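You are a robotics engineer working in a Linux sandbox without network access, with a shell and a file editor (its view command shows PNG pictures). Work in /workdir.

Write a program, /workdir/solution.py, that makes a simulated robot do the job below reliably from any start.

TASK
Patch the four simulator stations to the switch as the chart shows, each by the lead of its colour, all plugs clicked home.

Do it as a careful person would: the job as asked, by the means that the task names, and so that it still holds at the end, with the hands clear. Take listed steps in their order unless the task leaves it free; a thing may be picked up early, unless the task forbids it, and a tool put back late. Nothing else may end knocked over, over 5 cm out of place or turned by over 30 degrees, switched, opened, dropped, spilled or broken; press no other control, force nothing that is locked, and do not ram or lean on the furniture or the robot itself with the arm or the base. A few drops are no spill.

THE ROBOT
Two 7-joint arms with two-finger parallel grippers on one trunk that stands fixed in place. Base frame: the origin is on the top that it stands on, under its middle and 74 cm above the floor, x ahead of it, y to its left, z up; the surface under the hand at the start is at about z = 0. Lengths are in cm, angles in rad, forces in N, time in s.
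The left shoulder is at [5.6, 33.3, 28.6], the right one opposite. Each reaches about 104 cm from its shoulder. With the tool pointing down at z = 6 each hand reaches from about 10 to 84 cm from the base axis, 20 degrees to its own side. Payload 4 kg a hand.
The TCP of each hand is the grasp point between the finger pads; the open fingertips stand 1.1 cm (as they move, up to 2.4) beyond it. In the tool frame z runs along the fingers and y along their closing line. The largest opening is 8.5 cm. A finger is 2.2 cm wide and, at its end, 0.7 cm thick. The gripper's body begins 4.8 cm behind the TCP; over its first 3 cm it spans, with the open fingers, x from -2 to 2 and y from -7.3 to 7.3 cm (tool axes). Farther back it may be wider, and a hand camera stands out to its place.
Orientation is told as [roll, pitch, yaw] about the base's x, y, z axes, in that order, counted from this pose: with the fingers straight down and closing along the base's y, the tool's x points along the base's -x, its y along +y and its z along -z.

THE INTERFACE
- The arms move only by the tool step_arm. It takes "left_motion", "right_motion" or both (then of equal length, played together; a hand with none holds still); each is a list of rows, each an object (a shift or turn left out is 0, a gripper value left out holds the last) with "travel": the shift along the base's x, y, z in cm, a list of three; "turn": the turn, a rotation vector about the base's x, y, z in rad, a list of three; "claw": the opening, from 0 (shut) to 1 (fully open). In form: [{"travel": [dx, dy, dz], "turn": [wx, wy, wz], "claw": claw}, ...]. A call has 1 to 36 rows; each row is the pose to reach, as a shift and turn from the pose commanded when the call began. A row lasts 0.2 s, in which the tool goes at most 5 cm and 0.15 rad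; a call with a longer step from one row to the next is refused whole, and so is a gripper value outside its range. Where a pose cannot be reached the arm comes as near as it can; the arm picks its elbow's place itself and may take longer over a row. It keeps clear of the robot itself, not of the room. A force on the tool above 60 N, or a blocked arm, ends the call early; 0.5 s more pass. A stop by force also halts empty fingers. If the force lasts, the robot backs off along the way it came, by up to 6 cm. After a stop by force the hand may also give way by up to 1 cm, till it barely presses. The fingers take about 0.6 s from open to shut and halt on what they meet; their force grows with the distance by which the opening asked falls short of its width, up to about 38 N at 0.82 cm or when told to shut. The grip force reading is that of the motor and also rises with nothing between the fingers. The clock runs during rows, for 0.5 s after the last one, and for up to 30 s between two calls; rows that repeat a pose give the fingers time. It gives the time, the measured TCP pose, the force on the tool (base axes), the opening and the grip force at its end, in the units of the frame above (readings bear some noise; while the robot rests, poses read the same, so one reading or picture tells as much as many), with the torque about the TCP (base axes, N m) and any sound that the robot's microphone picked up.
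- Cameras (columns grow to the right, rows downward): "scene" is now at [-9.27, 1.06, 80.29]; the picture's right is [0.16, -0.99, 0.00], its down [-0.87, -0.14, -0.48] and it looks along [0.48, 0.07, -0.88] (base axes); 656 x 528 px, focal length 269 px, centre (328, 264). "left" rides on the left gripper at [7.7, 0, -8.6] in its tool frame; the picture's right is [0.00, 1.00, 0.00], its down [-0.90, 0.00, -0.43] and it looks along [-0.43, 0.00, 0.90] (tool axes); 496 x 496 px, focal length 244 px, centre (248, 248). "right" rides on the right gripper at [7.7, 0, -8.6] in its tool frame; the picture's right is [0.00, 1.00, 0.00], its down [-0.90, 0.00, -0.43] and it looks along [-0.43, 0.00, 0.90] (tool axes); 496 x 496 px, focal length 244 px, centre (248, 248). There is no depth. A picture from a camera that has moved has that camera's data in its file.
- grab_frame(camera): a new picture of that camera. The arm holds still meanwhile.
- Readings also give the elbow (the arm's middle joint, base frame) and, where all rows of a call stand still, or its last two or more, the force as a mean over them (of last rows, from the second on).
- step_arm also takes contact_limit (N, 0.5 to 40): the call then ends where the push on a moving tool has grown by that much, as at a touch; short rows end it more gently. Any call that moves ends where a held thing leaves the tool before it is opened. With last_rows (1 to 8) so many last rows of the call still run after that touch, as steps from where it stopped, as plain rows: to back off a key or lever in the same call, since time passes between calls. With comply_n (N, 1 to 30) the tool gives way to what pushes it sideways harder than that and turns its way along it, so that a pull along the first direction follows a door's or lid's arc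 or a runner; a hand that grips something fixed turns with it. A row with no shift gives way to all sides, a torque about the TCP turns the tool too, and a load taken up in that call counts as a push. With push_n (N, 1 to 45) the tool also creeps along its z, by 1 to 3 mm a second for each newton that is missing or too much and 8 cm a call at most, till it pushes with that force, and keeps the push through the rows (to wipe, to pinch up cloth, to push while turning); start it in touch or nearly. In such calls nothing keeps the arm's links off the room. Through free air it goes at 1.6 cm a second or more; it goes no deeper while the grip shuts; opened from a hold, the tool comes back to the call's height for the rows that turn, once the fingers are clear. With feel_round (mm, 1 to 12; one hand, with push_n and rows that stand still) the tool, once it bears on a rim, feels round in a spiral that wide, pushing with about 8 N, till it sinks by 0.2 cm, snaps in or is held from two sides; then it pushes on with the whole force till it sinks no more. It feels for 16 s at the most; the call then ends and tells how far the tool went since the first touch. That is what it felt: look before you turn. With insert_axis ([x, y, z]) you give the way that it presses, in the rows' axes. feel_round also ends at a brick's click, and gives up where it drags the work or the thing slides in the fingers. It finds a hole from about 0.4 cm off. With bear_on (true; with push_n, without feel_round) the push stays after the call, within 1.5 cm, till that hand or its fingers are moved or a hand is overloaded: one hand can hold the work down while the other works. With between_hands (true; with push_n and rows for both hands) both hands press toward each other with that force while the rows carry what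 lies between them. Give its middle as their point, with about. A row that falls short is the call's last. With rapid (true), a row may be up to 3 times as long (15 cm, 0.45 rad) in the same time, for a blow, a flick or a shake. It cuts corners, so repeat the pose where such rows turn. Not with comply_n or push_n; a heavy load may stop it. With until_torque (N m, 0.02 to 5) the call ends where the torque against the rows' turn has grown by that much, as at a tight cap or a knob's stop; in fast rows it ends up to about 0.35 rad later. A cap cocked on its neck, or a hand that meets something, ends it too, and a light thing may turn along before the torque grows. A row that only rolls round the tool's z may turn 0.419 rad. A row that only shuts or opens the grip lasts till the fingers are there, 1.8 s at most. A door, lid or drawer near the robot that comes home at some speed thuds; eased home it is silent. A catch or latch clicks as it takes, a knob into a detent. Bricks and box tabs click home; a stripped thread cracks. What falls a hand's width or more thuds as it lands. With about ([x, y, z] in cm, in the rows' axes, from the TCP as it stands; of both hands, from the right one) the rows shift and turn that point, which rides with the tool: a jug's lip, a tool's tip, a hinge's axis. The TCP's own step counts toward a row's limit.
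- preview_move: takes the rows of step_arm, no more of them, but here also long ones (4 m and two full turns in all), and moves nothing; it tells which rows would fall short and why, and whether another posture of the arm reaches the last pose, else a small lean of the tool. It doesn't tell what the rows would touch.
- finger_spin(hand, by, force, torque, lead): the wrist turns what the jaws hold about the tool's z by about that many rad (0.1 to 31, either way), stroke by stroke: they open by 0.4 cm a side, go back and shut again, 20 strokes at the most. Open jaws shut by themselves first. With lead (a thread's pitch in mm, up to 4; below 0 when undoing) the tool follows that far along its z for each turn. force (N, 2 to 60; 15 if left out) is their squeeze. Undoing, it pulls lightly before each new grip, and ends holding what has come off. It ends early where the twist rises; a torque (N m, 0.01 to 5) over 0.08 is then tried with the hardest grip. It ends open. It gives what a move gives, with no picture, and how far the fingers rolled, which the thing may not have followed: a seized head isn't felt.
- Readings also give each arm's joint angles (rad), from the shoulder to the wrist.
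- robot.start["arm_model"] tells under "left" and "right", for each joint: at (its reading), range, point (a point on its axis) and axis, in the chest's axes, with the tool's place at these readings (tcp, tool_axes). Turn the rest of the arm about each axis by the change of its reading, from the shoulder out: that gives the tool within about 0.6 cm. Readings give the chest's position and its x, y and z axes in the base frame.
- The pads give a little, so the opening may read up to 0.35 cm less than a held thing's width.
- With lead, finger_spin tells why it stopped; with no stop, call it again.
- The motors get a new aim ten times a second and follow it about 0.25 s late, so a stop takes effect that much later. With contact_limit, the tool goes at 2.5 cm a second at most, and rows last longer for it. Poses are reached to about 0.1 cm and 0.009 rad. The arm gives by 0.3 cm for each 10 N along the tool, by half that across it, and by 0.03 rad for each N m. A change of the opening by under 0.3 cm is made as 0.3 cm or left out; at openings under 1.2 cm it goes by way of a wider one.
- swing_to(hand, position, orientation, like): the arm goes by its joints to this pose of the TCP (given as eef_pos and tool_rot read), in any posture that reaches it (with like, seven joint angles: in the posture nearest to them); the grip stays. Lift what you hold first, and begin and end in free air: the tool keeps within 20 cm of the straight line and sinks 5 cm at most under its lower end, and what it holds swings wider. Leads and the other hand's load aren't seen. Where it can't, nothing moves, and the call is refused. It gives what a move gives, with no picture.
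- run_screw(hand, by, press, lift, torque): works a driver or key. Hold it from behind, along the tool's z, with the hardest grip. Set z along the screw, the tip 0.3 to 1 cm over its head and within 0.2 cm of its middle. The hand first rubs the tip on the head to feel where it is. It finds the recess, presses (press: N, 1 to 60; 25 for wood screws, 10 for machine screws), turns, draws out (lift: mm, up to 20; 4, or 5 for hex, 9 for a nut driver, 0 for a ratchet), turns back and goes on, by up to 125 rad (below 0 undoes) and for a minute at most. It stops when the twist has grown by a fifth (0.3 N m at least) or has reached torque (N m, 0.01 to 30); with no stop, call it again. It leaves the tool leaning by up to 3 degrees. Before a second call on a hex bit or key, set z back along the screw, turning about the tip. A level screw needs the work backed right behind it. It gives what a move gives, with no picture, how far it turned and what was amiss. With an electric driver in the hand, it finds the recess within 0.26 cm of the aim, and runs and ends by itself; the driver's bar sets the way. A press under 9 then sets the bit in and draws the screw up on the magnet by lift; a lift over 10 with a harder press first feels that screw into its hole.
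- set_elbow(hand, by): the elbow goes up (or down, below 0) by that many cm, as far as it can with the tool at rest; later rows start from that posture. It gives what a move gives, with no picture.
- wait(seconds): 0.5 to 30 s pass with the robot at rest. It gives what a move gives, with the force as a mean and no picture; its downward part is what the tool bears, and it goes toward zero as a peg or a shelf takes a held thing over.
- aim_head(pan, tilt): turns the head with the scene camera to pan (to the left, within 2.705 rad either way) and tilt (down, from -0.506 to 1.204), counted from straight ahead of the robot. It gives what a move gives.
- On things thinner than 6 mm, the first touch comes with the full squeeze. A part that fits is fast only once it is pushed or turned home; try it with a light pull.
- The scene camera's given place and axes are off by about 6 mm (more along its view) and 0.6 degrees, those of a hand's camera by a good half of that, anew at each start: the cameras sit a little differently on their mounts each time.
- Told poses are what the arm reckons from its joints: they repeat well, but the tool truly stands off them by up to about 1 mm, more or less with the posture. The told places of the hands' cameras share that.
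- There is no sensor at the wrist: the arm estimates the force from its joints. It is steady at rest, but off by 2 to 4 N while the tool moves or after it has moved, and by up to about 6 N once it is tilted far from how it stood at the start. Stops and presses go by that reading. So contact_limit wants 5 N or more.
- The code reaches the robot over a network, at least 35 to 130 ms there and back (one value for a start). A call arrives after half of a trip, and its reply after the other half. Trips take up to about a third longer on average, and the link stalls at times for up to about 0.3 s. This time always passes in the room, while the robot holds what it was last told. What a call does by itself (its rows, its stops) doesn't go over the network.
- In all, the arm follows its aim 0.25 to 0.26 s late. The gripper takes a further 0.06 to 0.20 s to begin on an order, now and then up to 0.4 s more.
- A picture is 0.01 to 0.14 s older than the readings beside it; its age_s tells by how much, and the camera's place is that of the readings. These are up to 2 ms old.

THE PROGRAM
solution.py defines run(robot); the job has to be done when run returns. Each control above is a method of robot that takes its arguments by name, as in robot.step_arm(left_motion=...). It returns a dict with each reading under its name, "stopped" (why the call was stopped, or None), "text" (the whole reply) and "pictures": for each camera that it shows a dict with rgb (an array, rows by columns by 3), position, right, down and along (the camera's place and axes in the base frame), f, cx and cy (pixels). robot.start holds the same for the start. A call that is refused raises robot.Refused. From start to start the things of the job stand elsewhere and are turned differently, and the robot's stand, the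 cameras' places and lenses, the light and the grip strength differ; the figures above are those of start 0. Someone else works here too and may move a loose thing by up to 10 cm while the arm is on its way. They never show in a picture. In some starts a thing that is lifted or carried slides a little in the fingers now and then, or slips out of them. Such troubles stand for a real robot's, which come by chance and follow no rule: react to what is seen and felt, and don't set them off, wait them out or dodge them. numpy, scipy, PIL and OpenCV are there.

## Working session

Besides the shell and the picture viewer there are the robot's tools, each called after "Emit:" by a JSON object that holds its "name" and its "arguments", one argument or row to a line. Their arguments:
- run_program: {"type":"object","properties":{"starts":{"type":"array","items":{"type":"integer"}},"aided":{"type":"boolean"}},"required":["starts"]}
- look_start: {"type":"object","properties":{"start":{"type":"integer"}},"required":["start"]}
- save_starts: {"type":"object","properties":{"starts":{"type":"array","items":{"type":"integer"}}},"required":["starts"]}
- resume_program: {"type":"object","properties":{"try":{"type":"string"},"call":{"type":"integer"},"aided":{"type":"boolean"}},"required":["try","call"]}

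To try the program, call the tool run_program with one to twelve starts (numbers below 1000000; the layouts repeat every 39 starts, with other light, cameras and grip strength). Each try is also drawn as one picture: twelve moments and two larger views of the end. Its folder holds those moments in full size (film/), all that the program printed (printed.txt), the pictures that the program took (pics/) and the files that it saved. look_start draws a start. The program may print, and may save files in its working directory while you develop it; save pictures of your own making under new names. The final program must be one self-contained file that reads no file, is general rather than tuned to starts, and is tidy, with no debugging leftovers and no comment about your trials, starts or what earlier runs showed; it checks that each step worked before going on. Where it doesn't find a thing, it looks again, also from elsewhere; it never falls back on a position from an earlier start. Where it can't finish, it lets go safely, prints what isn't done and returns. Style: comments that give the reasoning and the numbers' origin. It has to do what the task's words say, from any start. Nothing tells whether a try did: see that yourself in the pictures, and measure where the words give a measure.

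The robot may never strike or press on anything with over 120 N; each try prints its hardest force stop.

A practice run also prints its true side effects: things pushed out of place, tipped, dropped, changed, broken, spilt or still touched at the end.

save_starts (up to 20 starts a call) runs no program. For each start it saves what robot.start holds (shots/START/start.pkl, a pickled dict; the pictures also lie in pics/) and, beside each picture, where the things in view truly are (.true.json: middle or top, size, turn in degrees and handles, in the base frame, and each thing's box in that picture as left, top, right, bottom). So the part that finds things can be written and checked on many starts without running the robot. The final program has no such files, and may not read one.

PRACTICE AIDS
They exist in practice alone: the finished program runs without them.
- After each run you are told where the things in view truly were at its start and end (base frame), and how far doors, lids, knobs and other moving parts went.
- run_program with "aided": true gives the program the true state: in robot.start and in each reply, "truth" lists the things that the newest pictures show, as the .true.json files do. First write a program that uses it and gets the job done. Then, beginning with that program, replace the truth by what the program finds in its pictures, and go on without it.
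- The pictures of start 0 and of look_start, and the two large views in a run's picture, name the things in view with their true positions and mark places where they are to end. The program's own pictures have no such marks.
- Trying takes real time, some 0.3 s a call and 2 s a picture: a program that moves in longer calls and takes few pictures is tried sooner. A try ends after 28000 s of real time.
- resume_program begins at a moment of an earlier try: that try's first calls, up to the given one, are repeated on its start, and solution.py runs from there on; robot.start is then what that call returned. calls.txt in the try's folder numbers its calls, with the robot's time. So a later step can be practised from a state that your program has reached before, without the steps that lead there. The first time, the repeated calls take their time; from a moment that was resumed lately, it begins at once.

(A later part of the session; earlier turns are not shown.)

```bash
cd /workdir && cat src/a_head.py src/b_plan.py
```

```text
"""Patch the simulator stations to the switch as the chart shows.

The plugs lie flat and the ports face up.  A plug is therefore held with the
hand leaning back over its cord, so that a quarter turn stands it upright with
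the hand leaning toward the robot, clear of the chart.  Where the plug lies so
that no arm can lean that way, it is first lifted from above, laid on a free
spot and gripped anew there.  Lengths are in cm, angles in rad, forces in N.
"""
from collections import Counter, namedtuple
from functools import cached_property
from itertools import combinations, islice, permutations, product

import cv2
import numpy as np
from scipy import ndimage
from scipy.optimize import least_squares
from scipy.spatial.transform import Rotation

X, Y, Z = np.eye(3)
TOOL_DOWN = np.diag([-1.0, 1.0, -1.0])      # tool axes at roll = pitch = yaw = 0

# The plug, measured in close pictures.  Its frame sits in the middle of the
# coloured boot: x toward the nose, y across the fingers, z out of the top face.
BOOT_HALF = np.array([1.2, 0.70, 0.65])
NOSE_LENGTH = 1.3
RELIEF_LENGTH = 1.1                         # the cone between boot and cord
CORD_RADIUS, CORD_LENGTH = 0.18, 44
TETHER = CORD_LENGTH - 7                    # less the bends at its ends
ARCH_REACH, ARCH_HEIGHT = 10.0, 22.0        # a patched lead's arch sags this far before the ports, and stands this high

# The boxes on the rail, triangulated with the hand cameras.  The rail's frame lies
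# on the bench under the switch's last port: x toward the chart, y along the row.
BOX_TOP = 6.24
BOX_FRONT, BOX_BACK = 2.3, 4.9              # from the row of ports
SWITCH_PITCH, STATION_PITCH, SWITCH_TO_STATION = 3.4, 5.6, 7.2
SWITCH_PORTS, STATIONS = 5, 4
PORT_OFFSETS = np.r_[SWITCH_PITCH * np.arange(SWITCH_PORTS)[::-1],
                     -SWITCH_TO_STATION - STATION_PITCH * np.arange(STATIONS)]
RAIL_LEFT, RAIL_RIGHT = PORT_OFFSETS[0] + 2.0, PORT_OFFSETS[-1] - 2.7
CHART_SLOPE, CHART_HEIGHT = 0.586, 26.5     # the chart leans back by 30 degrees
WALL_BEHIND = 28.0                          # the wall begins behind the chart's rear foot

# The finger, from the robot's description.
FINGER_REACH, FINGER_HALF_WIDTH, FULL_OPENING = 2.4, 1.1, 8.5
GRIP_OPENING = 2.4                          # 5 mm of play on each side of the boot
TIP_GAP = 0.33                              # the fingers pass over a cord without pressing it


class Setback(Exception):
    """A step did not work out; the caller lets go, looks again and retries."""


class Touch(Setback):
    """A guarded move has met something."""


def unit(v):
    return v / np.linalg.norm(v, axis=-1, keepdims=True)


def turn(vector):
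    return Rotation.from_rotvec(vector).as_matrix()


def turn_between(a, b):
    """Rotation vector (base axes) that takes the axes of a into those of b."""
    return Rotation.from_matrix(b[..., :3, :3] @ np.swapaxes(a[..., :3, :3], -1, -2)).as_rotvec()


def pose(position, axes):
    """4 x 4 pose(s) from position(s) and 3 x 3 axes."""
    position, axes = np.asarray(position, float), np.asarray(axes, float)
    out = np.zeros(np.broadcast_shapes(position.shape[:-1], axes.shape[:-2]) + (4, 4))
    out[..., :3, :3], out[..., :3, 3], out[..., 3, 3] = axes, position, 1.0
    return out


def shifted(poses, by):
    return pose(poses[..., :3, 3] + by, poses[..., :3, :3])


def placed(frame, points):
    """Points given in a frame, in the base's axes."""
    return np.asarray(points, float) @ frame[:3, :3].T + frame[:3, 3]


def nudged(frame, change):
    """A pose shifted and turned in its own axes by six numbers."""
    return frame @ pose(change[:3], turn(change[3:]))


def blend(a, b, share):
    """The pose a given share of the way from a to b, straight and turning evenly."""
    position = a[..., :3, 3] + share * (b[..., :3, 3] - a[..., :3, 3])
    return pose(position, turn(share * turn_between(a, b)) @ a[..., :3, :3])


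def steps_between(a, b, shift, angle):
    far = np.linalg.norm(b[..., :3, 3] - a[..., :3, 3], axis=-1).max()
    wide = np.linalg.norm(turn_between(a, b), axis=-1).max()
    return max(1, int(np.ceil(max(far / shift, wide / angle))))


def plug_pose(position, nose, top):
    nose, top = np.broadcast_arrays(np.asarray(nose, float), np.asarray(top, float))
    return pose(position, np.stack([nose, np.cross(top, nose), top], -1))


def grip_pose(lean):
    """The tool's pose in the plug's frame; lean is the angle between fingers and plug.

    The fingers' low corner stays TIP_GAP above the face the plug lies on.  Their
    front corner stays 0.35 behind the boot's front, which ends on the box, unless
    that would take them off the boot: such a steep grip only serves for carrying.
    The camera is on the nose's side; a lean below 0 has it on the cord's side.
    """
    sine, cosine = abs(np.sin(lean)), np.cos(lean)
    along, camera_side = np.array([cosine, 0.0, -sine]), np.sign(lean) * np.array([sine, 0.0, cosine])
    tip = np.array([max(BOOT_HALF[0] - 0.35 - FINGER_HALF_WIDTH * sine, 0.0), 0.0,
                    TIP_GAP - BOOT_HALF[2] + FINGER_HALF_WIDTH * abs(cosine)])
    return pose(tip - FINGER_REACH * along, np.c_[camera_side, np.cross(along, camera_side), along])

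# ---------------------------------------------------------------- arms and room

def _mirrored(balls):
    return [(x, side * y, z, r) for x, y, z, r in balls for side in (1, -1)]


# Balls (x, y, z, radius; tool frame) that cover the hand at GRIP_OPENING,
# measured in side views.  The first FINGER_BALLS may come close to things.
HAND_BALLS = np.array(
    _mirrored([(0.7, 1.6, 1.95, 0.45), (-0.7, 1.6, 1.95, 0.45), (0, 1.55, 0.4, 0.95)])
    + _mirrored([(0, 3.3, -2.7, 0.9), (0, 4.3, -4.7, 0.9), (0, 5.3, -6.8, 1.2), (0, 1.8, -4.5, 2.1),
                 (6.3, 2.6, -15.6, 2.2)])
    + [(0, 0, -8, 3.2), (0, 0, -12, 4.1), (0, 0, -17, 4.0), (0, 0, -22, 4.0), (0, 0, -26.5, 4.5),
       (8.2, 0, -10, 2.0), (-3.8, 0, -10, 2.0)])
FINGER_BALLS = 6
LINK_RADII = np.array([5.2, 4.6, 4.6, 4.8, 6.5, 5.2, 5.2, 5.2])    # wrist to upper arm
BALL_RADII = np.r_[HAND_BALLS[:, 3], LINK_RADII]
HAND_AND_WRIST = len(HAND_BALLS) + 1
# Fingers may touch; the hand's pose is known well, the links' only to 0.6 cm.
BALL_MARGINS = np.r_[[-0.25] * FINGER_BALLS, [0.2] * (len(HAND_BALLS) - FINGER_BALLS), [1.0] * len(LINK_RADII)]
COARSE_BALLS = np.r_[4, 5, 10, 11, 14:len(BALL_RADII)]
JOINT_MARGIN = 0.1              # nearer to a joint's end the arm leaves its predicted way


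class Linkage:
    """Kinematics of one arm, for many postures at once."""

    def __init__(self, model, chest):
        self.rest = np.array(model["at"])
        self.low, self.high = np.array(model["range"]).T
        self.points = np.array(model["point"]) + chest
        self.axes = unit(np.array(model["axis"]))
        self.tool = pose(np.array(model["tcp"]) + chest,
                         Rotation.from_matrix(np.array(model["tool_axes"]).T).as_matrix())
        self.skews = np.cross(np.eye(3), self.axes[:, None])
        self.seeds = np.random.default_rng(0).uniform([-2.2, 0.1, -2, 0.6, -3, -2, -3], [2.2, 1.5, 2, 2.4, 3, 2, 3], (70, 7))
        self.column = np.array([[*self.points[0, :2], z, r] for z, r in
                                ((3, 5.0), (9, 5.0), (15, 5.0), (21, 5.2), (self.points[1, 2], 6.8))])

    def forward(self, q):
        """Tool poses, joint points and joint axes."""
        axes, shift = np.tile(np.eye(3), (len(q), 1, 1)), np.zeros((len(q), 3))
        points, directions = [], []
        for i, skew in enumerate(self.skews):
            point = axes @ self.points[i] + shift
            points.append(point)
            directions.append(axes @ self.axes[i])
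            angle = (q[:, i] - self.rest[i])[:, None, None]
            axes = axes @ (np.eye(3) + np.sin(angle) * skew + (1 - np.cos(angle)) * (skew @ skew))
            shift = point - axes @ self.points[i]
        return pose(shift, axes) @ self.tool, np.stack(points, 1), np.stack(directions, 1)

    def step(self, q, goal, damping=1e-5):
        """The least joint motion toward the goal, which is how the arm follows rows."""
        tool, points, axes = self.forward(q)
        error = np.c_[(goal[..., :3, 3] - tool[:, :3, 3]) / 50, turn_between(tool, goal)]
        jac = np.concatenate([np.cross(axes, tool[:, None, :3, 3] - points) / 50, axes], 2)
        gram = np.swapaxes(jac, 1, 2) @ jac + damping * np.eye(6)
        return (jac @ np.linalg.solve(gram, error[..., None]))[..., 0], np.linalg.norm(error, axis=1)

    def solve(self, goals, seeds):
        """Postures for the goals, searched from the seeds, and which of them were found."""
        q = seeds.copy()
        for _ in range(30):
            change, error = self.step(q, goals, 2e-3)
            q += change / np.maximum(1, np.abs(change).max(1, keepdims=True) / 0.5)
            q[:, ::2] = (q[:, ::2] + np.pi) % (2 * np.pi) - np.pi
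            q[:, 1::2] = np.clip(q[:, 1::2], self.low[1::2], self.high[1::2])
        return q, (error < 2e-3) & (q[:, 1] > -0.3)     # the mirrored shoulder adds only long swings

    def joint_slack(self, q):
        return np.minimum(q - self.low, self.high - q).min(1) - JOINT_MARGIN

    def balls(self, q):
        """Middles of the balls that cover the moving part of the arm (see BALL_RADII)."""
        tool, points, _ = self.forward(q)
        hand = HAND_BALLS[:, :3] @ np.swapaxes(tool[:, :3, :3], 1, 2) + tool[:, None, :3, 3]
        shoulder, elbow, wrist = points[:, 1], points[:, 3], points[:, 5]
        links = [wrist + s * (elbow - wrist) for s in (0, 0.25, 0.5, 0.75, 1)]
        links += [elbow + s * (shoulder - elbow) for s in (0.2, 0.4, 0.6)]
        return np.concatenate([hand, np.stack(links, 1)], 1)


def gap_to_balls(points, balls):
    squares = ((points ** 2).sum(-1)[..., None] - 2 * points @ balls[:, :3].T
               + (balls[:, :3] ** 2).sum(-1))
    return (np.sqrt(np.maximum(squares, 0)) - balls[:, 3]).min(-1)


def _gap_to_box(points, low, high):
    excess = np.maximum(np.array(low) - points, points - np.array(high))
    return np.linalg.norm(np.maximum(excess, 0), axis=-1) + np.minimum(excess.max(-1), 0)


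def gap_to_boxes(rail, points):
    local = (points - rail[:3, 3]) @ rail[:3, :3]
    return _gap_to_box(local, (-BOX_FRONT, RAIL_RIGHT, -9), (BOX_BACK, RAIL_LEFT, BOX_TOP))


class Room:
    """What an arm has to keep clear of: bench, boxes, chart, wall, mast and the other arm."""

    # Foot, bracket and pole of the head's mast, from hand camera pictures.
    MAST = np.array([(0, 0, 2, 5.2), (2.8, 0, 8, 3.2)]
                    + [(-1.5 - 0.15 * h, 0, 10 + h, 3.2) for h in range(0, 70, 5)])

    def __init__(self, rail, chart, filled_ports, linkage, other_linkage, other_joints):
        self.rail, self.chart, self.linkage, self.filled = rail, chart, linkage, list(filled_ports)
        other = np.c_[other_linkage.balls(other_joints[None])[0], BALL_RADII + 1.0][COARSE_BALLS]
        self.robot = np.vstack([self.MAST, other_linkage.column, other])
        self.plugs = np.array([(0, PORT_OFFSETS[i], BOX_TOP + h, r) for i in filled_ports
                               for h, r in ((0.8, 0.7), (1.7, 0.7), (2.8, 0.45))])

    def gaps(self, points, aloft=False):
        """Distance to the nearest thing; aloft, loose and plugged cords count as well."""
        local = (points - self.rail[:3, 3]) @ self.rail[:3, :3]
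        y, z = local[..., 1], local[..., 2]
        chart = np.maximum((points - self.chart[:3, 3]) @ self.chart[:3, 2], z - CHART_HEIGHT - 1.5)
        # Other people's things, up to 13 cm tall, begin a hand's length beside the rail.
        clutter = np.maximum((z + y - RAIL_RIGHT + 13) * 0.7, z - 13)
        wall = self.rail[0, 3] + WALL_BEHIND - points[..., 0]
        gaps = [z - 6 * aloft, chart - 2 * aloft, wall, clutter, gap_to_boxes(self.rail, points) - 3 * aloft,
                gap_to_balls(points, self.robot) - 1.5 * aloft]
        if len(self.plugs):
            gaps.append(gap_to_balls(local, self.plugs))
            if aloft:
                gaps.append(_gap_to_box(local, (-8, RAIL_RIGHT, 0), (20, RAIL_LEFT, ARCH_HEIGHT)))
        return np.min(gaps, 0)

    def hand_fits(self, tools):
        points = HAND_BALLS[:, :3] @ np.swapaxes(tools[..., :3, :3], -1, -2) + tools[..., None, :3, 3]
        return (self.gaps(points) > (BALL_RADII + BALL_MARGINS)[:len(HAND_BALLS)]).all(-1)

    def wrist_fits(self, points):
        return self.gaps(points) > LINK_RADII[0] + 1

    def slack(self, q, aloft=False):
        """Spare room of postures in cm, below 0 if too tight; 0.1 rad of a joint counts as 1 cm."""
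        points = self.linkage.balls(q)
        gaps = self.gaps(points, aloft) - BALL_RADII - BALL_MARGINS
        own = gap_to_balls(points[:, :HAND_AND_WRIST], self.linkage.column) - BALL_RADII[:HAND_AND_WRIST] - 1
        # The hand works close to things by design: where it fits, its room doesn't rank postures.
        hand = gaps[:, :len(HAND_BALLS)].min(1)
        in_front = points[:, :HAND_AND_WRIST, 0].min(1) + 15            # what is behind the robot hasn't been seen
        return np.min([np.where(hand < 0, hand, np.inf), gaps[:, len(HAND_BALLS):].min(1), own.min(1), in_front,
                       10 * self.linkage.joint_slack(q)], 0)

    def trace(self, q, waypoints, least=np.inf, grace=0.0):
        """Follow straight ways through the waypoints; gives the end postures and the least slack (plus grace)."""
        q = q.copy()
        least = least + np.zeros(len(q))
        last = self.linkage.forward(q)[0]
        for waypoint in waypoints:
            waypoint = np.broadcast_to(waypoint, last.shape)
            alive = np.flatnonzero(least > 0)
            count = steps_between(last[alive], waypoint[alive], 3.5, 0.2) if len(alive) else 0
            for k in range(1, count + 1):
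                goal = blend(last[alive], waypoint[alive], k / count)
                change, _ = self.linkage.step(q[alive], goal)
                touch_up, _ = self.linkage.step(q[alive] + change, goal)
                q[alive] += change + touch_up
                # A joint that has to race means a way too near to a singular posture.
                calm = 10 * (0.6 - np.abs(change).max(1) - 3 * np.abs(touch_up).max(1))
                least[alive] = np.min([least[alive], self.slack(q[alive]) + grace, calm], 0)
                alive = alive[least[alive] > 0]
                if not len(alive):
                    break
            last = waypoint
        return q, least

    def postures(self, goal, near):
        """The distinct postures that reach a pose with room to spare."""
        q, found = self.linkage.solve(goal, np.vstack([near, self.linkage.seeds]))
        kept = []
        for posture in q[found & (self.slack(q) > 0)]:
            if all(np.abs(posture - other).max() > 0.25 for other in kept):
                kept.append(posture)
        return np.array(kept).reshape(-1, 7)

    def swing_is_clear(self, a, b):
        """For pairs of postures: is the straight way of the joints free, or no tighter than its ends?"""
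        a, b = np.broadcast_arrays(np.atleast_2d(a), np.atleast_2d(b))
        count = int(np.abs(b - a).max() / 0.1) + 2
        way = (a[:, None] + np.linspace(0, 1, count)[:, None] * (b - a)[:, None]).reshape(-1, 7)
        clear = True
        for aloft in (False, True):
            slack = self.slack(way, aloft).reshape(len(a), count)
            clear &= (slack >= np.minimum(slack[:, [0, -1]].min(1, keepdims=True), 0) - 0.05).all(1)
        return clear

    def swings(self, a, b, variant=0):
        """Postures to swing through from a to b, or None; each variant above 0 gives another detour."""
        if not variant and self.swing_is_clear(a, b)[0]:
            return [b]
        rng = np.random.default_rng(variant)
        vias = a + rng.uniform(0, 1, (900, 7)) * (b - a) + rng.normal(size=(900, 7)) * rng.uniform(0.1, 1, (900, 1))
        vias = vias[self.slack(vias, aloft=True) > 0.5 + variant]
        tips = self.linkage.forward(np.vstack([a, b, vias]))[0][:, :3, 3]
        detours = np.linalg.norm(tips[2:, None] - tips[:2], axis=2).sum(1)
        vias = vias[np.argsort(swing_length(a, vias) + swing_length(vias, b) + 0.03 * detours)]
        firsts, lasts = [], []
        for batch in _batches(vias):
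            first, last = self.swing_is_clear(a, batch), self.swing_is_clear(batch, b)
            if (first & last).any():
                return [batch[first & last][0], b]
            firsts += list(batch[first])
            lasts += list(batch[last])
        pairs = sorted(product(firsts[:40], lasts[:40]), key=lambda pair: swing_length(*pair))
        for batch in _batches(np.array(pairs[:400])):
            clear = self.swing_is_clear(batch[:, 0], batch[:, 1])
            if clear.any():
                return [*batch[clear][0], b]
        return None


def _batches(items, size=25):
    return (items[i:i + size] for i in range(0, len(items), size))


def swing_length(a, b):
    """The slowest joint sets a swing's time; the shoulder's joints count more, as they sweep more room."""
    change = np.abs(b - a)
    return change.max(-1) + 0.3 * change[..., :4].sum(-1)
```

```bash
cd /workdir && cat src/c_route.py
```

```text
# ---------------------------------------------------------------- routes of a plug

SEATED_HEIGHT = BOX_TOP + BOOT_HALF[0]                  # of the boot's middle
CARRY_HEIGHT = SEATED_HEIGHT + NOSE_LENGTH + 0.35       # the nose just clears the boxes
DRAW_BACK = 4.5                                         # takes the fingers off a seated plug and its cord
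# Leans of the fingers from the plug's axis (see grip_pose), the best first.  A flatter hand meets
# the bench when it takes the plug; a steeper one meets it, or the boxes, when it plugs in.
PLUGGING_LEANS = np.radians([54, 46, 62, 38, 70, -62, 30, -54, -48, 24])
CARRYING_LEANS = np.radians([80, 62, 100, -80, 48, 118, 34])

AWKWARD_COST = 12.0             # costs count roughly in rad of joint travel; a plain route has 3 to 8

# A route: the posture over the plug, the plug's frame and the lean of the grip, the points that it
# passes first (see freeing_loops), its pose at the goal, the kind of way there (see carry), and for
# a port its number, the level run before it and how awkwardly the hand leans there.
Route = namedtuple("Route", "cost posture frame lean loop goal way port run_in awkward", defaults=(None, None, 0.0))


def wrapped(angle):
    return (angle + np.pi) % (2 * np.pi) - np.pi


def _heading_and_tilt(tools):
    axes = tools[..., :3, :3] @ TOOL_DOWN
    quaternion = Rotation.from_matrix(axes).as_quat()
    heading = 2 * np.arctan2(quaternion[..., 2:3], quaternion[..., 3:])
    return heading, Rotation.from_matrix(turn(-heading * Z) @ axes).as_rotvec()


def swivel_between(a, b, near=0.0):
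    """The hand's turn about the vertical from a to b; of the possible ones, that nearest to the one given."""
    change = (_heading_and_tilt(b)[0] - _heading_and_tilt(a)[0])[..., 0]
    return near + wrapped(change - near)


def carry(a, b, way):
    """Tool poses from a to b.

    The way is three numbers: about how far the hand swivels; how much its tilting comes
    before (above 0) or after its swivelling, which steers round a straight wrist; and how
    high it is hoisted at the start, to come down again on the second half.
    """
    (heading, tilt), (_, end_tilt) = _heading_and_tilt(a), _heading_and_tilt(b)
    swivel, haste, hoist = swivel_between(a, b, way[..., 0])[..., None], way[..., 1:2], way[..., 2:] * Z
    return [pose(a[..., :3, 3] + share * (b[..., :3, 3] - a[..., :3, 3]) + height * hoist,
                 turn((heading + (share - early) * swivel) * Z) @ turn(tilt + (share + early) * (end_tilt - tilt)) @ TOOL_DOWN)
            for share, height in ((0.0, 1.0), (0.2, 1.0), (0.4, 0.9), (0.6, 0.5), (0.8, 0.15), (1.0, 0.0))
            for early in [haste * share * (1 - share)]]


def grip_frames(plug):
    """The plug's frame for each way that the hand could come at it, the best first."""
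    frames = []
    for quarter in range(4):
        axes = plug[:3, :3] @ turn(quarter * np.pi / 2 * X)
        roll = np.arctan2(axes[2, 1], axes[2, 2])
        if abs(axes[2, 0]) > 0.9:                       # standing: any face will do
            frames.append((0.0, pose(plug[:3, 3], axes)))
            continue
        # Closing fingers mostly turn the plug flat between them, so the hand need not match its roll:
        # it follows as far as it stays clear of the bench, or rolls to keep its knuckles off a box.
        for hand_roll in (np.clip(roll, -0.3, 0.3), -0.13, 0.13, -0.26, 0.26, -0.42, 0.42):
            if abs(hand_roll - roll) < 0.8:
                frames.append((0.5 * abs(hand_roll) + abs(hand_roll - roll),
                               pose(plug[:3, 3], axes @ turn((hand_roll - roll) * X))))
    return [frame for _, frame in sorted(frames, key=lambda item: item[0])]


def off_bench(tool):
    """The same pose, raised if a corner of the open fingers would meet the bench."""
    corners = np.array([(x, y, FINGER_REACH) for x in (-FINGER_HALF_WIDTH, FINGER_HALF_WIDTH) for y in (-1.6, 1.6)])
    lowest = (corners @ tool[2, :3]).min() + tool[2, 3]
    return shifted(tool, max(0.0, 0.12 - lowest) * Z)


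def grasp_pose(frame, lean):
    return off_bench(frame @ grip_pose(lean))


def followed(frame, plug):
    """A grip's frame moved onto a newer sighting of its plug, keeping the hand's roll."""
    return pose(plug[:3, 3], turn(np.cross(frame[:3, 0], plug[:3, 0])) @ frame[:3, :3])


def raised(tools, plugs):
    """The same poses with the plug at carrying height."""
    return shifted(tools, np.maximum(CARRY_HEIGHT - plugs[..., 2:3, 3], 4.0) * Z)


def freeing_loops(rail, anchor):
    """Lists of points to take a plug through whose cord has snagged on its way from its anchor; the likelier first.

    A cord that is hooked behind a plug comes off when it is drawn nearly straight over its anchor.
    One that is hooked under a corner of the last box, as happens at the stations' end, first has to be
    unwound round that end: 20 cm from the corners, for with more slack it would only fall behind the box.
    """
    start, front = PORT_OFFSETS[anchor], -ARCH_REACH - 2
    ends = [end + 11 * side for end, side in ((RAIL_LEFT, 1), (RAIL_RIGHT, -1)) if abs(end - start) < CORD_LENGTH / 3]

    def taut(x, y):
        return x, y, CARRY_HEIGHT + np.sqrt(TETHER ** 2 - x ** 2 - (y - start) ** 2)

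    loops = [[taut(front, start)]] + [[(front, y, 15), (2, y, 15), taut(2, y), taut(front, start)] for y in ends]
    return [list(placed(rail, loop)) for loop in (loops if anchor < SWITCH_PORTS else loops[::-1])]


def lifting_way(tool, frame, loop):
    """Tool poses that raise a gripped plug and take it through the loop's points, if any."""
    return [raised(tool, frame)] + [shifted(tool, point - frame[:3, 3]) for point in loop]


def is_wide_grip(frame, plug):
    """Do fingers that close along the frame's y take the plug across its wide side?"""
    return abs(frame[:3, 1] @ plug[:3, 1]) > np.sqrt(0.5)


def seat_poses(rail, port, wide_grip):
    """Poses of the gripped plug's frame in a port; the port's wide side lies along the row."""
    tops = [-X, X] if wide_grip else [-Y, Y]
    return [rail @ plug_pose([0, PORT_OFFSETS[port], SEATED_HEIGHT], -Z, top) for top in tops]


def leans_forward(seat):
    """Does the hand lean toward the robot when it has the plug's frame at this pose?"""
    return seat[0, 2] < -0.5


def docking_way(seated_tool, run_in):
    """In front of the port, over it, in it, and drawn back.

    The plug comes in level from the front, under the arches of other leads;
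    its nose sweeps away a cord that lies on the port.
    """
    over = shifted(seated_tool, (CARRY_HEIGHT - SEATED_HEIGHT) * Z)
    return shifted(over, -run_in * X), over, seated_tool, shifted(seated_tool, -DRAW_BACK * seated_tool[:3, 2])


class Chains:
    """Many trial motions at once: each has a posture, the pose it stands at, its slack, cost and choices."""

    def __init__(self, **columns):
        self.__dict__.update(columns)

    @classmethod
    def starting(cls, postures, tool, costs):
        count = len(postures)
        return cls(q=postures, first=postures, number=np.arange(count), cost=costs + np.zeros(count),
                   tool=np.tile(tool, (count, 1, 1)), slack=np.full(count, np.inf))

    def __len__(self):
        return len(self.q)

    def where(self, index, **more):
        return Chains(**{**{name: column[index] for name, column in vars(self).items()}, **more})

    def follow(self, room, waypoints):
        """The chains that get through the waypoints."""
        q, slack = room.trace(self.q, waypoints, self.slack)
        alive = slack > 0
        return self.where(alive, q=q[alive], slack=slack[alive],
                          tool=np.broadcast_to(waypoints[-1], self.tool.shape)[alive])

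    def carried(self, room, waypoints, hoist=0.0):
        """The chains that get to the first waypoint by some way, and through the rest; the best first."""
        index, ways = [], []
        for i, short in enumerate(swivel_between(self.tool, waypoints[0])):
            swivels = [short, short - np.copysign(2 * np.pi, short)][:1 + (abs(short) > 1.4)]
            ways += product(swivels, (0.0, 0.7, -0.7), {hoist, 0.6 * hoist, 0.0})
            index += [i] * (len(ways) - len(index))
        ways = np.array(ways)
        going = self.where(index, way=ways, cost=self.cost[index] + np.abs(ways - hoist * Z) @ [0.8, 0.5, 0.35])
        going = going.follow(room, carry(going.tool, waypoints[0], ways) + list(waypoints[1:]))
        # The true grip differs by some mm from the planned one, which a tight way may not bear.
        going.cost = going.cost + np.interp(going.slack, (0.0, 0.8, 2.0), (6.0, 1.8, 0.0))
        return going.where(np.argsort(going.cost))


class RoutePlanner:
    """Finds a grip and postures in which one arm can take a plug all the way to its goal."""

    def __init__(self, room, joints, misses, anchor, loop):
        self.room, self.joints, self.misses, self.anchor, self.loop = room, joints, misses, anchor, loop

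    def hoist(self, frame):
        """The cord from a station near the rail's end often falls round that end, where it would catch.

        It mostly comes free if its other plug is first lifted till the cord has little slack.
        """
        if self.anchor is None or self.loop or PORT_OFFSETS[self.anchor] - RAIL_RIGHT > CORD_LENGTH / 3:
            return 0.0
        far = np.linalg.norm((frame[:3, 3] - port_points(self.room.rail)[self.anchor])[:2])
        return np.sqrt(max((TETHER - 10) ** 2 - far ** 2, 0))

    def winding(self, frame, port, swivels):
        """The cost of swivels that wind the cord round the fingers, till it is so short that it pulls its first plug out.

        That takes over half a turn of the plug against the line from the anchor.  If the plug
        points back along that line, there is no telling on which side the cord passes it.
        """
        if self.anchor is None:
            return 0.0
        anchor, goal = port_points(self.room.rail)[[self.anchor, port]]
        start, end, nose = [np.arctan2(-v[1], -v[0]) for v in (frame[:3, 3] - anchor, goal - anchor, np.cross(frame[:3, 1], Z))]
        bend, spare = wrapped(nose - start), TETHER - np.linalg.norm(goal - anchor)
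        wound = (abs(bend) < 2.6) & (np.abs(bend + swivels - (end - start)) > 3.6)
        return wound * (6.0 + 3.0 * max(10 - spare, 0))         # a turn round the fingers takes up 10 cm

    def awkwardness(self, port, seat):
        """A hand that leans over filled ports, or back among the arches, tends to hook a cord; then it does so again."""
        back, left = seat[:3, 2] @ self.room.rail[:3, :2]
        cords = sum(back > 0.5 or left * (PORT_OFFSETS[other] - PORT_OFFSETS[port]) > 1 for other in self.room.filled)
        return cords and AWKWARD_COST + 0.7 * cords + 6.0 * sum(np.allclose(seat, miss, atol=0.9) for miss in self.misses)

    def meets_neighbour(self, port, seat, lean):
        """Fingers that lean by over 30 degrees along the row come down on a plug in the switch's next port."""
        toward = seat[:3, 2] @ self.room.rail[:3, 1]
        return abs(lean) > 0.55 and any(1 < toward * (PORT_OFFSETS[other] - PORT_OFFSETS[port]) < 1.2 * SWITCH_PITCH
                                        for other in self.room.filled)

    def may_reach(self, tools):
        """A quick test: the wrist, 31 cm behind the TCP, between elbow folded and elbow stretched."""
        wrist = tools[..., :3, 3] - 31 * tools[..., :3, 2]
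        far = np.linalg.norm(wrist - self.room.linkage.points[1], axis=-1)
        return (far > 25) & (far < 72.5) & self.room.hand_fits(tools) & self.room.wrist_fits(wrist)

    def is_cramped(self, postures, tool, seat):
        """For postures drawn back from a seat: is the hand's best way out from among the cords barred?"""
        way_out = -X if leans_forward(seat) else unit(Z - tool[:3, 2])
        return self.room.trace(postures, [shifted(tool, 8 * way_out)])[1] <= 0

    def lift(self, plug, lean):
        """The grip's frame and the chains that have lifted the plug with this lean; or None."""
        frames = grip_frames(plug)
        grasps = np.array([grasp_pose(frame, lean) for frame in frames]).reshape(-1, 4, 4)
        for i in np.flatnonzero((grasps[:, 2, 2] < -0.35) & self.may_reach(grasps))[:2]:
            above = raised(grasps[i], frames[i])
            q = self.room.postures(above, self.joints)
            askew = np.sort(np.abs(frames[i][:3, 1] @ plug[:3, 1:3]))[0]
            chains = Chains.starting(q, above, 0.6 * swing_length(self.joints, q) + 12 * askew)
            chains = chains.follow(self.room, [grasps[i], *lifting_way(grasps[i], frames[i], self.loop)])
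            if len(chains):
                return frames[i], chains
        return None

    def dock(self, chains, frame, lean, port, wide_grip):
        """{a chain's number: its best Route into the port}."""
        routes = {}
        options = [(awkward + 2.0 * (run_in < 2), seat, run_in, awkward)
                   for seat in seat_poses(self.room.rail, port, wide_grip) for run_in in (4.0, 1.0)
                   for awkward in [self.awkwardness(port, seat)] if not self.meets_neighbour(port, seat, lean)]
        for extra, seat, run_in, awkward in sorted(options, key=lambda option: option[0]):
            waypoints = np.array(docking_way(seat @ grip_pose(lean), run_in))
            hopeful = chains.where([number not in routes or routes[number].cost > cost + extra + 1.5
                                    for number, cost in zip(chains.number, chains.cost)])
            if len(hopeful) and self.may_reach(waypoints).all():
                done = hopeful.carried(self.room, waypoints, self.hoist(frame))
                cramped = self.is_cramped(done.q, waypoints[-1], seat) if len(done) else 0
                costs = done.cost + extra + 2.5 * cramped + self.winding(frame, port, done.way[:, 0])
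                for cost, number, first, way in zip(costs, done.number, done.first, done.way):
                    if number not in routes or cost < routes[number].cost:
                        routes[number] = Route(cost, first, frame, lean, self.loop, seat, way, port, run_in, awkward)
        return routes

    def to_port(self, plug, lean, ports, doubt):
        """The best Route with this lean into one of the ports ({port: its cost}); or None.

        The plug may lie on its other face than it seems to; a posture that
        has no way for that case costs the doubt more.
        """
        frame, chains = self.lift(plug, lean) or (None, None)
        routes = []
        for port, cost in ports.items() if chains else ():
            wide_grip = is_wide_grip(frame, plug)
            likely = self.dock(chains, frame, lean, port, wide_grip)
            other = self.dock(chains, frame, lean, port, not wide_grip) if doubt else {}
            routes += [route._replace(cost=route.cost + cost + doubt * (number not in other or other[number].awkward > 0))
                       for number, route in likely.items()]
            routes += [route._replace(cost=route.cost + cost + 3 * doubt) for route in other.values()]
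        return min(routes, key=lambda route: route.cost, default=None)

    def onward(self, tool, frame, lean, port, wide_grip):
        """The Route into the port for a plug that is in the fingers; or None."""
        chains = Chains.starting(self.joints[None], tool, 0.0).follow(self.room, lifting_way(tool, frame, self.loop))
        return self.dock(chains, frame, lean, port, wide_grip).get(0) if len(chains) else None

    def to_spot(self, frame, chains, lean, spot):
        """The Route by which one of the chains lays the plug on a spot of the bench; or None."""
        goal = grasp_pose(spot, lean)
        done = chains.carried(self.room, [raised(goal, spot), goal]) if self.may_reach(goal) else ()
        return Route(done.cost[0], done.first[0], frame, lean, self.loop, spot, done.way[0]) if len(done) else None

    def to_seated(self, port, offset, lean):
        """The best Route along the fingers to a plug that stands in its port, so far off its seat; or None."""
        routes = []
        for seat in seat_poses(self.room.rail, port, True) + seat_poses(self.room.rail, port, False):
            frame, awkward = shifted(seat, offset), self.awkwardness(port, seat)
            _, _, grasp, back = docking_way(frame @ grip_pose(lean), 0)
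            q = self.room.postures(back, self.joints) if self.may_reach(grasp) and not self.meets_neighbour(port, seat, lean) else ()
            done = Chains.starting(q, back, 0.6 * swing_length(self.joints, q)).follow(self.room, [grasp, back]) if len(q) else ()
            if len(done):
                costs = done.cost + awkward + 2.5 * self.is_cramped(done.q, back, seat)
                routes.append(Route(costs.min(), done.first[costs.argmin()], frame, lean, (), seat, None, port, 0, awkward))
        return min(routes, key=lambda route: route.cost, default=None)

    def pull(self, hold, lean, goals):
        """(posture, way): down over a cord, with it to the bench before the boxes, and on to one of the goals; or None."""
        frame, chains = self.lift(hold, lean) or (None, None)
        out = min(self.room.rail[0, 3] - 9 - hold[0, 3], 0) * X
        for goal in goals if chains else ():
            grasp = grasp_pose(frame, lean)
            low = [off_bench(shifted(grasp, shift * [1, 1, 0] - grasp[2, 3] * Z)) for shift in (out, goal - hold[:3, 3])]
            way = [raised(grasp, frame), grasp, shifted(grasp, out), *low]
            done = chains.follow(self.room, way)
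            if len(done):
                return done.first[done.cost.argmin()], way
        return None
```

```bash
cd /workdir && sed -n 1,350p src/i_job.py
```

```text
# Leeways for fit_plug.  The bench fixes a flat plug's height, roll and pitch, and a tipped one's roll;
# the fingers fix nearly all; a port leaves only the depth free.
FLAT = np.array([2.0, 2.0, 0.05, 0.02, 0.01, 1.0])
TIPPED = np.array([2.0, 2.0, 2.0, 0.02, 1.0, 1.0])
IN_HAND = np.array([0.3, 0.05, 0.03, 0.02, 0.01, 0.03])
END_ON = IN_HAND * [0.1, 1, 1, 1, 1, 1]                 # from behind, a slide along the plug can't be seen
IN_PORT = np.array([2.0, 0.1, 0.05, 0.01, 0.01, 0.01])
FROM_FRONT = np.array([2.0, 0.3, 0.002, 0.01, 0.01, 0.1])      # one view can't tell how far off a plug stands
UNLATCHED = 0.5                 # a plug that hasn't clicked stands this much higher in its port
LATCH_PLAY = 0.33               # one that has clicked can be drawn up by this much
RAISED = 0.17                   # about three times the scatter of the heights that low views give
SQUARE_GRIP = 2 * BOOT_HALF[1] + 0.07                   # a wider opening has the boot by its edges
WIDE_GRIP = 2 * BOOT_HALF[1] - 0.025                    # a boot that sits a little askew reads wider, never narrower
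DETOUR_COST = 9.0               # of laying a plug elsewhere before it is plugged in
PATIENCE = 4                    # after so many grips in vain on a plug, each further one follows a pull at its cord
QUARTER_ROLL = pose([0, 0, 0], turn(np.pi / 2 * X))

Choice = namedtuple("Choice", "cost arm plug route")
Attempt = namedtuple("Attempt", "arm lean place")


def lies_between(port, others):
    return min(others, default=port) < port < max(others, default=port)


class Patcher(Bench):
    """The job: one plug after the other from the bench into its port."""

    def __init__(self, robot):
        super().__init__(robot)
        self.patches = {}           # colour: its two ports; the leads in the order to be patched
        self.last_seen = {}         # colour: where its loose plugs were
        self.felt = {}              # colour: a loose plug's pose, with its wide side as the fingers have felt it
        self.attempts = []          # the latest grips since a plug last went home
        self.misses = []            # the seats into which a plug would not go
        self.pulled_at = []         # where cords have been taken hold of
        self.moves = Counter()      # colour: how often its next plug has been laid elsewhere
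        self.snags = Counter()      # colour: how often in a row its cord has held back the hand that carried its plug
        self.raised = {}            # port: the offset of its plug from the seat, where that isn't quite home
        self.presses = {}           # port: the leans with which its plug has been pressed again
        self.inspected = False      # nothing has been touched since the filled ports were looked at
        self.held = None            # the held plug's frame in the tool's
        self.handed_over = False    # the last step only passed the work to the other arm

    def able_arms(self):
        return [arm for arm in (self.arm, self.other(self.arm)) if arm.rail is not None]

    def open_ports(self, colour):
        return [port for port in self.patches[colour] if port not in self.filled]

    # ---- finding a lead's plugs

    def is_loose(self, plug):
        """Neither a seated plug nor one of the chart's coloured bars."""
        seated = port_points(self.rail)[list(self.filled)] + BOOT_HALF[0] * Z
        return ((np.linalg.norm(seated - plug[:3, 3], axis=1) > 1.5).all()
                and (plug[:3, 3] - self.chart[:3, 3]) @ self.chart[:3, 2] > 1.2 + 0.1 * plug[2, 3])

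    def in_port(self, colour, port, views):
        """The Sighting of a plug that would stand in the port; None if no view shows the place."""
        return fit_plug(views, colour, shifted(seat_poses(self.arm.rail, port, True)[0], UNLATCHED / 2 * Z), IN_PORT)

    def views_round(self, target):
        """Two views of a place, by the arm at work if it can get there; or none."""
        for arm in self.able_arms():
            views = self.look_at(arm, target)
            if len(views) > 1:
                self.arm = arm
                return views
        return []

    def loose_plugs(self, colour, views):
        fits = [self.in_port(colour, port, views) for port in self.open_ports(colour)]
        fits = [fit for fit in fits if fit and fit.unfilled < 0.15] + find_plugs(views, colour, self.is_open)
        return [fit.pose for fit in fits if self.is_loose(fit.pose)][:len(self.open_ports(colour))]

    def look_for(self, colour):
        """The lead's loose plugs and the views that show them; first where they were, then all round."""
        places = ((-10, -4, 0), (-8, -20, 0), (-8, 14, 0), (3, -14, 3), (3, 6, 3), (-20, -4, 0))
        for target in [self.last_seen[colour], *placed(self.rail, places)]:
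            views = self.views_round(target)
            plugs = self.loose_plugs(colour, views)
            if plugs:           # from above, a plug that its cord has tipped looks much like a flat one
                views += self.look_across(self.arm, plugs[0][:3, 3], unit(np.cross(Z, plugs[0][:3, 0] + 1e-3 * Y)))
                fits = [fit_plug(views, colour, plug) for plug in plugs]
                plugs = [fit.pose if fit and fit.unfilled < 0.25 else plug for fit, plug in zip(fits, plugs)]
                plugs = list(filter(self.is_loose, plugs))
            if plugs:
                self.last_seen[colour] = np.mean([plug[:3, 3] for plug in plugs], 0)
                return [self.settled(colour, plug, showing(views, colour, plug)) for plug in plugs], views
        return [], []

    def was_felt(self, colour, plug):
        """A released plug springs a few cm at most; but its twin lies as near as 4 cm."""
        reach = 1.5 if len(self.open_ports(colour)) == 2 else 6.0
        return colour in self.felt and np.linalg.norm(self.felt[colour][:3, 3] - plug[:3, 3]) < reach

    def as_felt(self, colour, plug):
        """The boot's sides differ by 1 mm, which the fingers tell better than the cameras."""
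        if self.was_felt(colour, plug):
            match = np.abs(self.felt[colour][:3, 1:3].T @ plug[:3, 1:3])
            if np.trace(match) < match.sum() / 2:
                return plug @ QUARTER_ROLL
        return plug

    def settled(self, colour, plug, views):
        """A plug on the bench has its wide or its narrow face down; it lies flat, or tipped by 0.2 onto its nose."""
        if plug[2, 3] > 1.5 or abs(plug[2, 0]) > 0.4:
            return self.as_felt(colour, plug)
        tipped = abs(plug[2, 0]) > 0.09
        nose = plug[:3, 0] if tipped else unit(plug[:3, 0] * [1, 1, 0])
        side, leeway = unit(np.cross(nose, Z)), TIPPED if tipped else FLAT
        faces = [(plug_pose([*plug[:2, 3], plug[2, 3] if tipped else half], nose, top), leeway[order]) for half, top, order in
                 ((BOOT_HALF[2], np.cross(side, nose), [0, 1, 2, 3, 4, 5]), (BOOT_HALF[1], side, [0, 2, 1, 3, 5, 4]))]
        if len(self.open_ports(colour)) == 2 and not self.moves[colour]:
            faces = faces[:1]           # only a cord's twist rolls a plug onto its narrow face
        free = fit_plug(views, colour, plug, rounds=1)
        fits = [fit for guess, leeway in faces for fit in [fit_plug(views, colour, guess, leeway)] if fit]
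        # The free fit always matches a little better, as it also fits the pictures' faults.
        if free and fits and min(fit.misfit for fit in fits) < free.misfit + 0.04:
            plug = min(fits, key=lambda fit: fit.misfit).pose
        return self.as_felt(colour, plug)

    def look_again(self, colour, plug, views):
        """A new picture joins the views; the plug must still be where they have it."""
        view = self.arm.picture()
        if not self.is_open(plug[None, :3, 3], view.camera[:3, 3])[0]:
            return plug
        views.append(view)
        fit = fit_plug(views, colour, plug)
        if fit is None or fit.unfilled > 0.25 or np.linalg.norm(fit.pose[:3, 3] - plug[:3, 3]) > 1.5:
            raise Setback(f"the {colour} plug is not where it was")
        return self.settled(colour, fit.pose, views)

    # ---- choosing what to do with them

    def anchor(self, colour):
        """The port that holds the lead's first plug; or None."""
        return next((port for port in self.patches[colour] if port in self.filled), None)

    def planner(self, arm, colour, loop=()):
        return RoutePlanner(self.room(arm, PARKED), arm.joints, self.misses, self.anchor(colour), loop)

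    def reluctance(self, arm, plug, lean=None):
        """The cost of doing again what has failed: the same grip, or any grip on the same plug."""
        return sum(2.5 * (attempt.arm is arm and attempt.lean == lean)
                   + 4.0 * (np.linalg.norm(attempt.place - plug[:3, 3]) < 2) for attempt in self.attempts)

    def hindrance(self, plug, plugs):
        """A plug close before the boxes has to go first, or its own cord would drag it against them."""
        depth, *depths = [(self.rail[:3, 3] - each[:3, 3]) @ self.rail[:3, 0] for each in [plug, *plugs]]
        return 12.0 * (min(depths) < min(depth, 9.5))

    def port_costs(self, colour):
        """{open port: what speaks against it}.

        A lead's near port should come first: on a way longer than half the cord, the other end
        is dragged along, even round the rail's end.  The cord's twist mostly rolls that end onto
        its side, and then the hand has to lean along the row to plug it in: so, above all, the
        last port should not lie between filled ones.
        """
        ports = self.open_ports(colour)
        ways = np.abs(port_points(self.rail)[ports, 1] - self.last_seen[colour][1])
        costs = np.array([0.2 * way + 1.5 * max(way - 22, 0) + 40.0 * lies_between(last, [*self.filled, port])
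                          for port, last, way in zip(ports, ports[::-1], ways)])
        return dict(zip(ports, costs - costs.min()))

    def way_to_port(self, colour, plugs, loop, leans=PLUGGING_LEANS, limit=np.inf):
        """The best Choice that takes one of the plugs into a port; or None."""
        options = [(2.5 * (arm is not self.arm) + self.hindrance(plug, plugs) + 0.3 * rank + self.reluctance(arm, plug, lean),
                    arm, plug, lean) for arm in self.able_arms() for plug in plugs for rank, lean in enumerate(leans)]
        ports, best = self.port_costs(colour), None
        for cost, arm, plug, lean in sorted(options, key=lambda option: option[0]):
            # No route costs much less than 2.5.
            hopeful = {port: extra for port, extra in ports.items() if cost + extra + 2.5 < limit}
            doubt = 0.0 if self.was_felt(colour, plug) or len(ports) == 2 else 2.0
            route = hopeful and self.planner(arm, colour, loop).to_port(plug, lean, hopeful, doubt)
            if route and cost + route.cost < limit:
                best, limit = Choice(cost + route.cost, arm, plug, route), cost + route.cost
        return best

    def open_bench(self):
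        """Places before the boxes, clear of the robot's own foot."""
        places = placed(self.rail, list(product(np.arange(-8, -30, -3.5), np.arange(RAIL_RIGHT - 2, RAIL_LEFT + 1, 3.5), [0])))
        return places[places[:, 0] > 12]

    def free_spots(self, colour, plug, plugs, views, cord_from):
        """Places and directions to lay a plug down in, the best first.

        A bent cord flings a released plug round, so it should trail straight behind it.
        """
        angles = np.arange(16) * np.pi / 8
        spots = plug_pose(self.open_bench()[:, None] + BOOT_HALF[2] * Z,
                          np.c_[np.cos(angles), np.sin(angles), 0 * angles], Z).reshape(-1, 4, 4)
        outline = np.array([(x, y, -0.4) for x in np.arange(-3, 3.1, 0.75) for y in np.arange(-2.25, 2.3, 0.75)])
        points = outline @ np.swapaxes(spots[:, :3, :3], 1, 2) + spots[:, None, :3, 3]
        taken, seen = other_leads_at(views, colour, points)
        pull = (spots[:, :3, 3] - cord_from)[:, :2]
        bend = np.arccos(np.clip((unit(pull) * spots[:, :2, 0]).sum(1), -1, 1))
        shift = np.linalg.norm(spots[:, :2, 3] - plug[:2, 3], axis=1)
        tried = sum(np.linalg.norm(spots[:, :3, 3] - attempt.place, axis=1) < 6 for attempt in self.attempts)
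        costs = (6.0 * taken.any(1) + 2.0 * (~seen).mean(1) + 5 * bend + 0.15 * shift + 0.5 * tried
                 + 0.5 * np.maximum(10 - np.linalg.norm(pull, axis=1), 0))
        usable = (gap_to_boxes(self.rail, points).min(1) > 2.5) & (shift > 4)       # off the rail's base plate
        for twin, back in product(plugs, (0, 3, 6)):
            usable &= (twin is plug) | (np.linalg.norm(spots[:, :3, 3] - back * spots[:, :3, 0] - twin[:3, 3], axis=1) > 4.5)
        if self.anchor(colour) is not None:
            anchor = port_points(self.rail)[self.anchor(colour)]
            usable &= np.linalg.norm(spots[:, :3, 3] - 4 * spots[:, :3, 0] - anchor, axis=1) < TETHER - 7
        return spots[usable][np.argsort(costs[usable])]

    def way_to_spot(self, colour, plugs, views, loop):
        """A Choice that lays a plug elsewhere, at the cost of taking it to its port from there; or None."""
        choices, hopeless = [], 2 * AWKWARD_COST
        for arm, plug in sorted(product(self.able_arms(), plugs),
                                key=lambda pair: self.reluctance(*pair) + self.hindrance(pair[1], plugs)):
            planner = self.planner(arm, colour, loop)
            cord_from = port_points(self.rail)[planner.anchor] if loop else plug[:3, 3] - 10 * plug[:3, 0]
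            leans = sorted(CARRYING_LEANS, key=lambda lean: self.reluctance(arm, plug, lean))
            lifts = list(islice(((lean, *lift) for lean in leans for lift in [planner.lift(plug, lean)] if lift), 3))
            routes = (next(filter(None, (planner.to_spot(frame, chains, lean, spot) for lean, frame, chains in lifts)), None)
                      for spot in self.free_spots(colour, plug, plugs, views, cord_from)[:150 if lifts else 0])
            for route in islice(filter(None, routes), 20):
                lying = route.goal @ np.linalg.inv(route.frame) @ plug
                onward = self.way_to_port(colour, [lying], (), PLUGGING_LEANS[:7] if choices else PLUGGING_LEANS, hopeless)
                choices.append(Choice((onward.cost if onward else hopeless) + self.hindrance(plug, plugs), arm, plug, route))
                if onward and not onward.route.awkward:
                    return choices[-1]
        return min(choices, key=lambda choice: choice.cost, default=None)

    # ---- handling a plug

    def can_carry(self, grasp, route):
        """The robot's own verdict on the way from the grasp to the route's goal."""
        lifting, goal = lifting_way(grasp, route.frame, route.loop), grasp_pose(route.goal, route.lean)
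        ending = [raised(goal, route.goal), goal] if route.port is None else list(docking_way(goal, route.run_in))
        return self.arm.can_follow([grasp] + lifting + carry(lifting[-1], ending[0], route.way) + ending[1:])

    def grip(self, colour, plug, route, views):
        """Come down over the plug, looking twice on the way, and close on it; gives the grip's frame."""
        arm, grasp = self.arm, grasp_pose(route.frame, route.lean)
        views = showing(views, colour, plug)
        self.park(self.other(arm))
        self.travel(arm, route.posture, raised(grasp, route.frame))
        if not self.can_carry(grasp, route):
            raise Setback(f"the {arm.side} arm can't follow the route for the {colour} plug")
        plug = self.look_again(colour, plug, views)
        arm.move([shifted(grasp_pose(followed(route.frame, plug), route.lean), 2.2 * Z)], contact_limit=SNAG_FORCE)
        frame = followed(route.frame, self.look_again(colour, plug, views))
        grasp = grasp_pose(frame, route.lean)
        if arm.feels_something([shifted(grasp, 1.5 * Z), grasp], 10) and arm.tool[2, 3] > grasp[2, 3] + 0.55:
            raise Setback(f"the fingers met something over the {colour} plug")
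        too_high = (arm.tool - frame @ grip_pose(route.lean))[2, 3]
        if too_high > 0.15:             # as the fingers close in, they come off the bench and the knuckles off a box
            arm.set_opening(1.8)
            arm.feels_something([shifted(arm.tool, -min(too_high, 0.35) * Z)], 10)
        arm.set_opening(0.0)
        if arm.opening < 0.9:
            raise Setback(f"the fingers missed the {colour} boot")
        # The fingers have centred the plug and turned it parallel to them.
        held = np.linalg.inv(arm.tool) @ frame
        nose = unit(held[:3, 0] * [1, 0, 1])
        self.held = plug_pose(held[:3, 3] * [1, 0, 1], nose, np.cross(nose, Y * np.sign(held[1, 1])))
        arm.trail = [arm.tool]
        return arm.tool @ self.held

    def check_hold(self, colour):
        """See the plug in the fingers, and follow it if it has slid a little."""
        arm, end_on = self.arm, unit(self.held[:3, 3] - CAMERA_IN_TOOL) @ self.held[:3, 0] > 0.8
        fit = arm.opening > 1.0 and fit_plug([arm.picture()], colour, arm.tool @ self.held, END_ON if end_on else IN_HAND)
        if not fit or fit.misfit > 0.45 or fit.unfilled > 0.32:
            raise Setback(f"the {colour} plug has slipped")
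        self.held = np.linalg.inv(arm.tool) @ fit.pose

    def note_width(self, colour, frame):
        """The opening tells across which side the plug is held: True for the wide one."""
        wide_grip = self.arm.opening > WIDE_GRIP
        self.felt[colour] = frame if wide_grip else frame @ QUARTER_ROLL
        return wide_grip

    def lay_down(self, colour, frame, route):
        arm, goal = self.arm, off_bench(route.goal @ np.linalg.inv(self.held))
        lifting = lifting_way(arm.tool, frame, route.loop)
        arm.move(lifting + carry(lifting[-1], raised(goal, route.goal), route.way), contact_limit=SNAG_FORCE)
        if arm.opening < 0.9:
            raise Setback(f"the {colour} plug has slipped")
        arm.feels_something([goal], 8)
        self.note_width(colour, route.goal)
        self.held, self.last_seen[colour] = None, route.goal[:3, 3]
        self.let_go()

    def onward_route(self, colour, frame, route):
        """The route is planned anew for the plug as it is held."""
        arm = self.arm
        if arm.opening > SQUARE_GRIP:       # the bench may keep a plug from turning flat between the fingers
            arm.move([shifted(arm.tool, Z)], contact_limit=SNAG_FORCE)
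            frame = arm.tool @ self.held
        if not 2 * BOOT_HALF[2] - 0.12 < arm.opening < SQUARE_GRIP:
            raise Setback(f"the fingers closed to {arm.opening:.2f} cm, not squarely on the {colour} boot")
        wide_grip, costs = self.note_width(colour, frame), self.port_costs(colour)
        for port in [route.port] + [port for port in costs if port != route.port and costs[port] < 7]:
            onward = self.planner(arm, colour, route.loop).onward(arm.tool, frame, route.lean, port, wide_grip)
            if onward and onward.awkward <= route.awkward + 1 and self.can_carry(arm.tool, onward):
                return onward
        raise Setback(f"as it is held, the {colour} plug can't reach a port")

    def push_from_behind(self, colour, route):
        """For a plug that stands in its port but slides in the fingers: they close on its cord and bear on the boot."""
        arm, self.held, self.last_seen[colour] = self.arm, None, route.goal[:3, 3]
        arm.set_opening(GRIP_OPENING)
        tool = route.goal @ grip_pose(route.lean)
        corner = placed(tool, [np.sign(route.lean) * FINGER_HALF_WIDTH, 0, FINGER_REACH])
        arm.move([shifted(arm.tool, 1.5 * Z)], contact_limit=SNAG_FORCE)
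        arm.move([shifted(tool, route.goal[:3, 3] + (BOOT_HALF[0] + UNLATCHED + 0.4) * Z - corner)], contact_limit=SNAG_FORCE)
        arm.set_opening(0.0)
        arm.press_down()

    def off_seat(self, colour, route):
        """The held plug's offset from its seat, as the camera shows it."""
        self.check_hold(colour)
        return (self.arm.tool @ self.held - route.goal)[:3, 3]

    def finds_port(self, colour, route):
        """Feel for the port from just over it; tells whether the nose has gone in."""
        arm, snaps = self.arm, self.arm.snaps
        # Feeling, the hand turns with the torque on it; so it only pushes gently then, as far as the latch.
        arm.play([{"travel": [0, 0, 0]}] * 5, push_n=10, feel_round=4, insert_axis=[0, 0, -1])
        if arm.snaps > snaps:
            return True
        # A plug that tips over on the rim also sinks, but goes aside by more; it must not be forced.
        offset = self.off_seat(colour, route)
        found = offset[2] + 0.7 * np.hypot(*offset[:2]) < NOSE_LENGTH - 0.25
        if not found and offset[2] < NOSE_LENGTH - 0.1 and np.hypot(*offset[:2]) < 0.8:
            # With its nose caught in the port's mouth, the plug pivots between the fingers as the
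            # hand gives way.  The hand stands it upright again by going back over the port.
            seated = route.goal @ np.linalg.inv(self.held)
            arm.feels_something([shifted(seated, offset[2] * Z)], 25, pace=0.05)
            arm.feels_something([shifted(arm.tool, (UNLATCHED - 0.3 - offset[2]) * Z)], 14, pace=0.05)
            found = arm.snaps > snaps or self.off_seat(colour, route)[2] < UNLATCHED + 0.2
        if not found:
            arm.move([shifted(arm.tool, (NOSE_LENGTH + 0.7 - min(offset[2], NOSE_LENGTH)) * Z)], contact_limit=SNAG_FORCE)
        return found

    def sweep_port(self, route):
        """The nose may have ridden over a cord on the port: it skims the box from the front and shoves that cord behind."""
        skimming = shifted(route.goal @ np.linalg.inv(self.held), (NOSE_LENGTH + 0.08) * Z)
        front = shifted(skimming, (0.6 - BOX_FRONT) * X)
        self.arm.move([shifted(front, 0.7 * Z), front], contact_limit=SNAG_FORCE)
```

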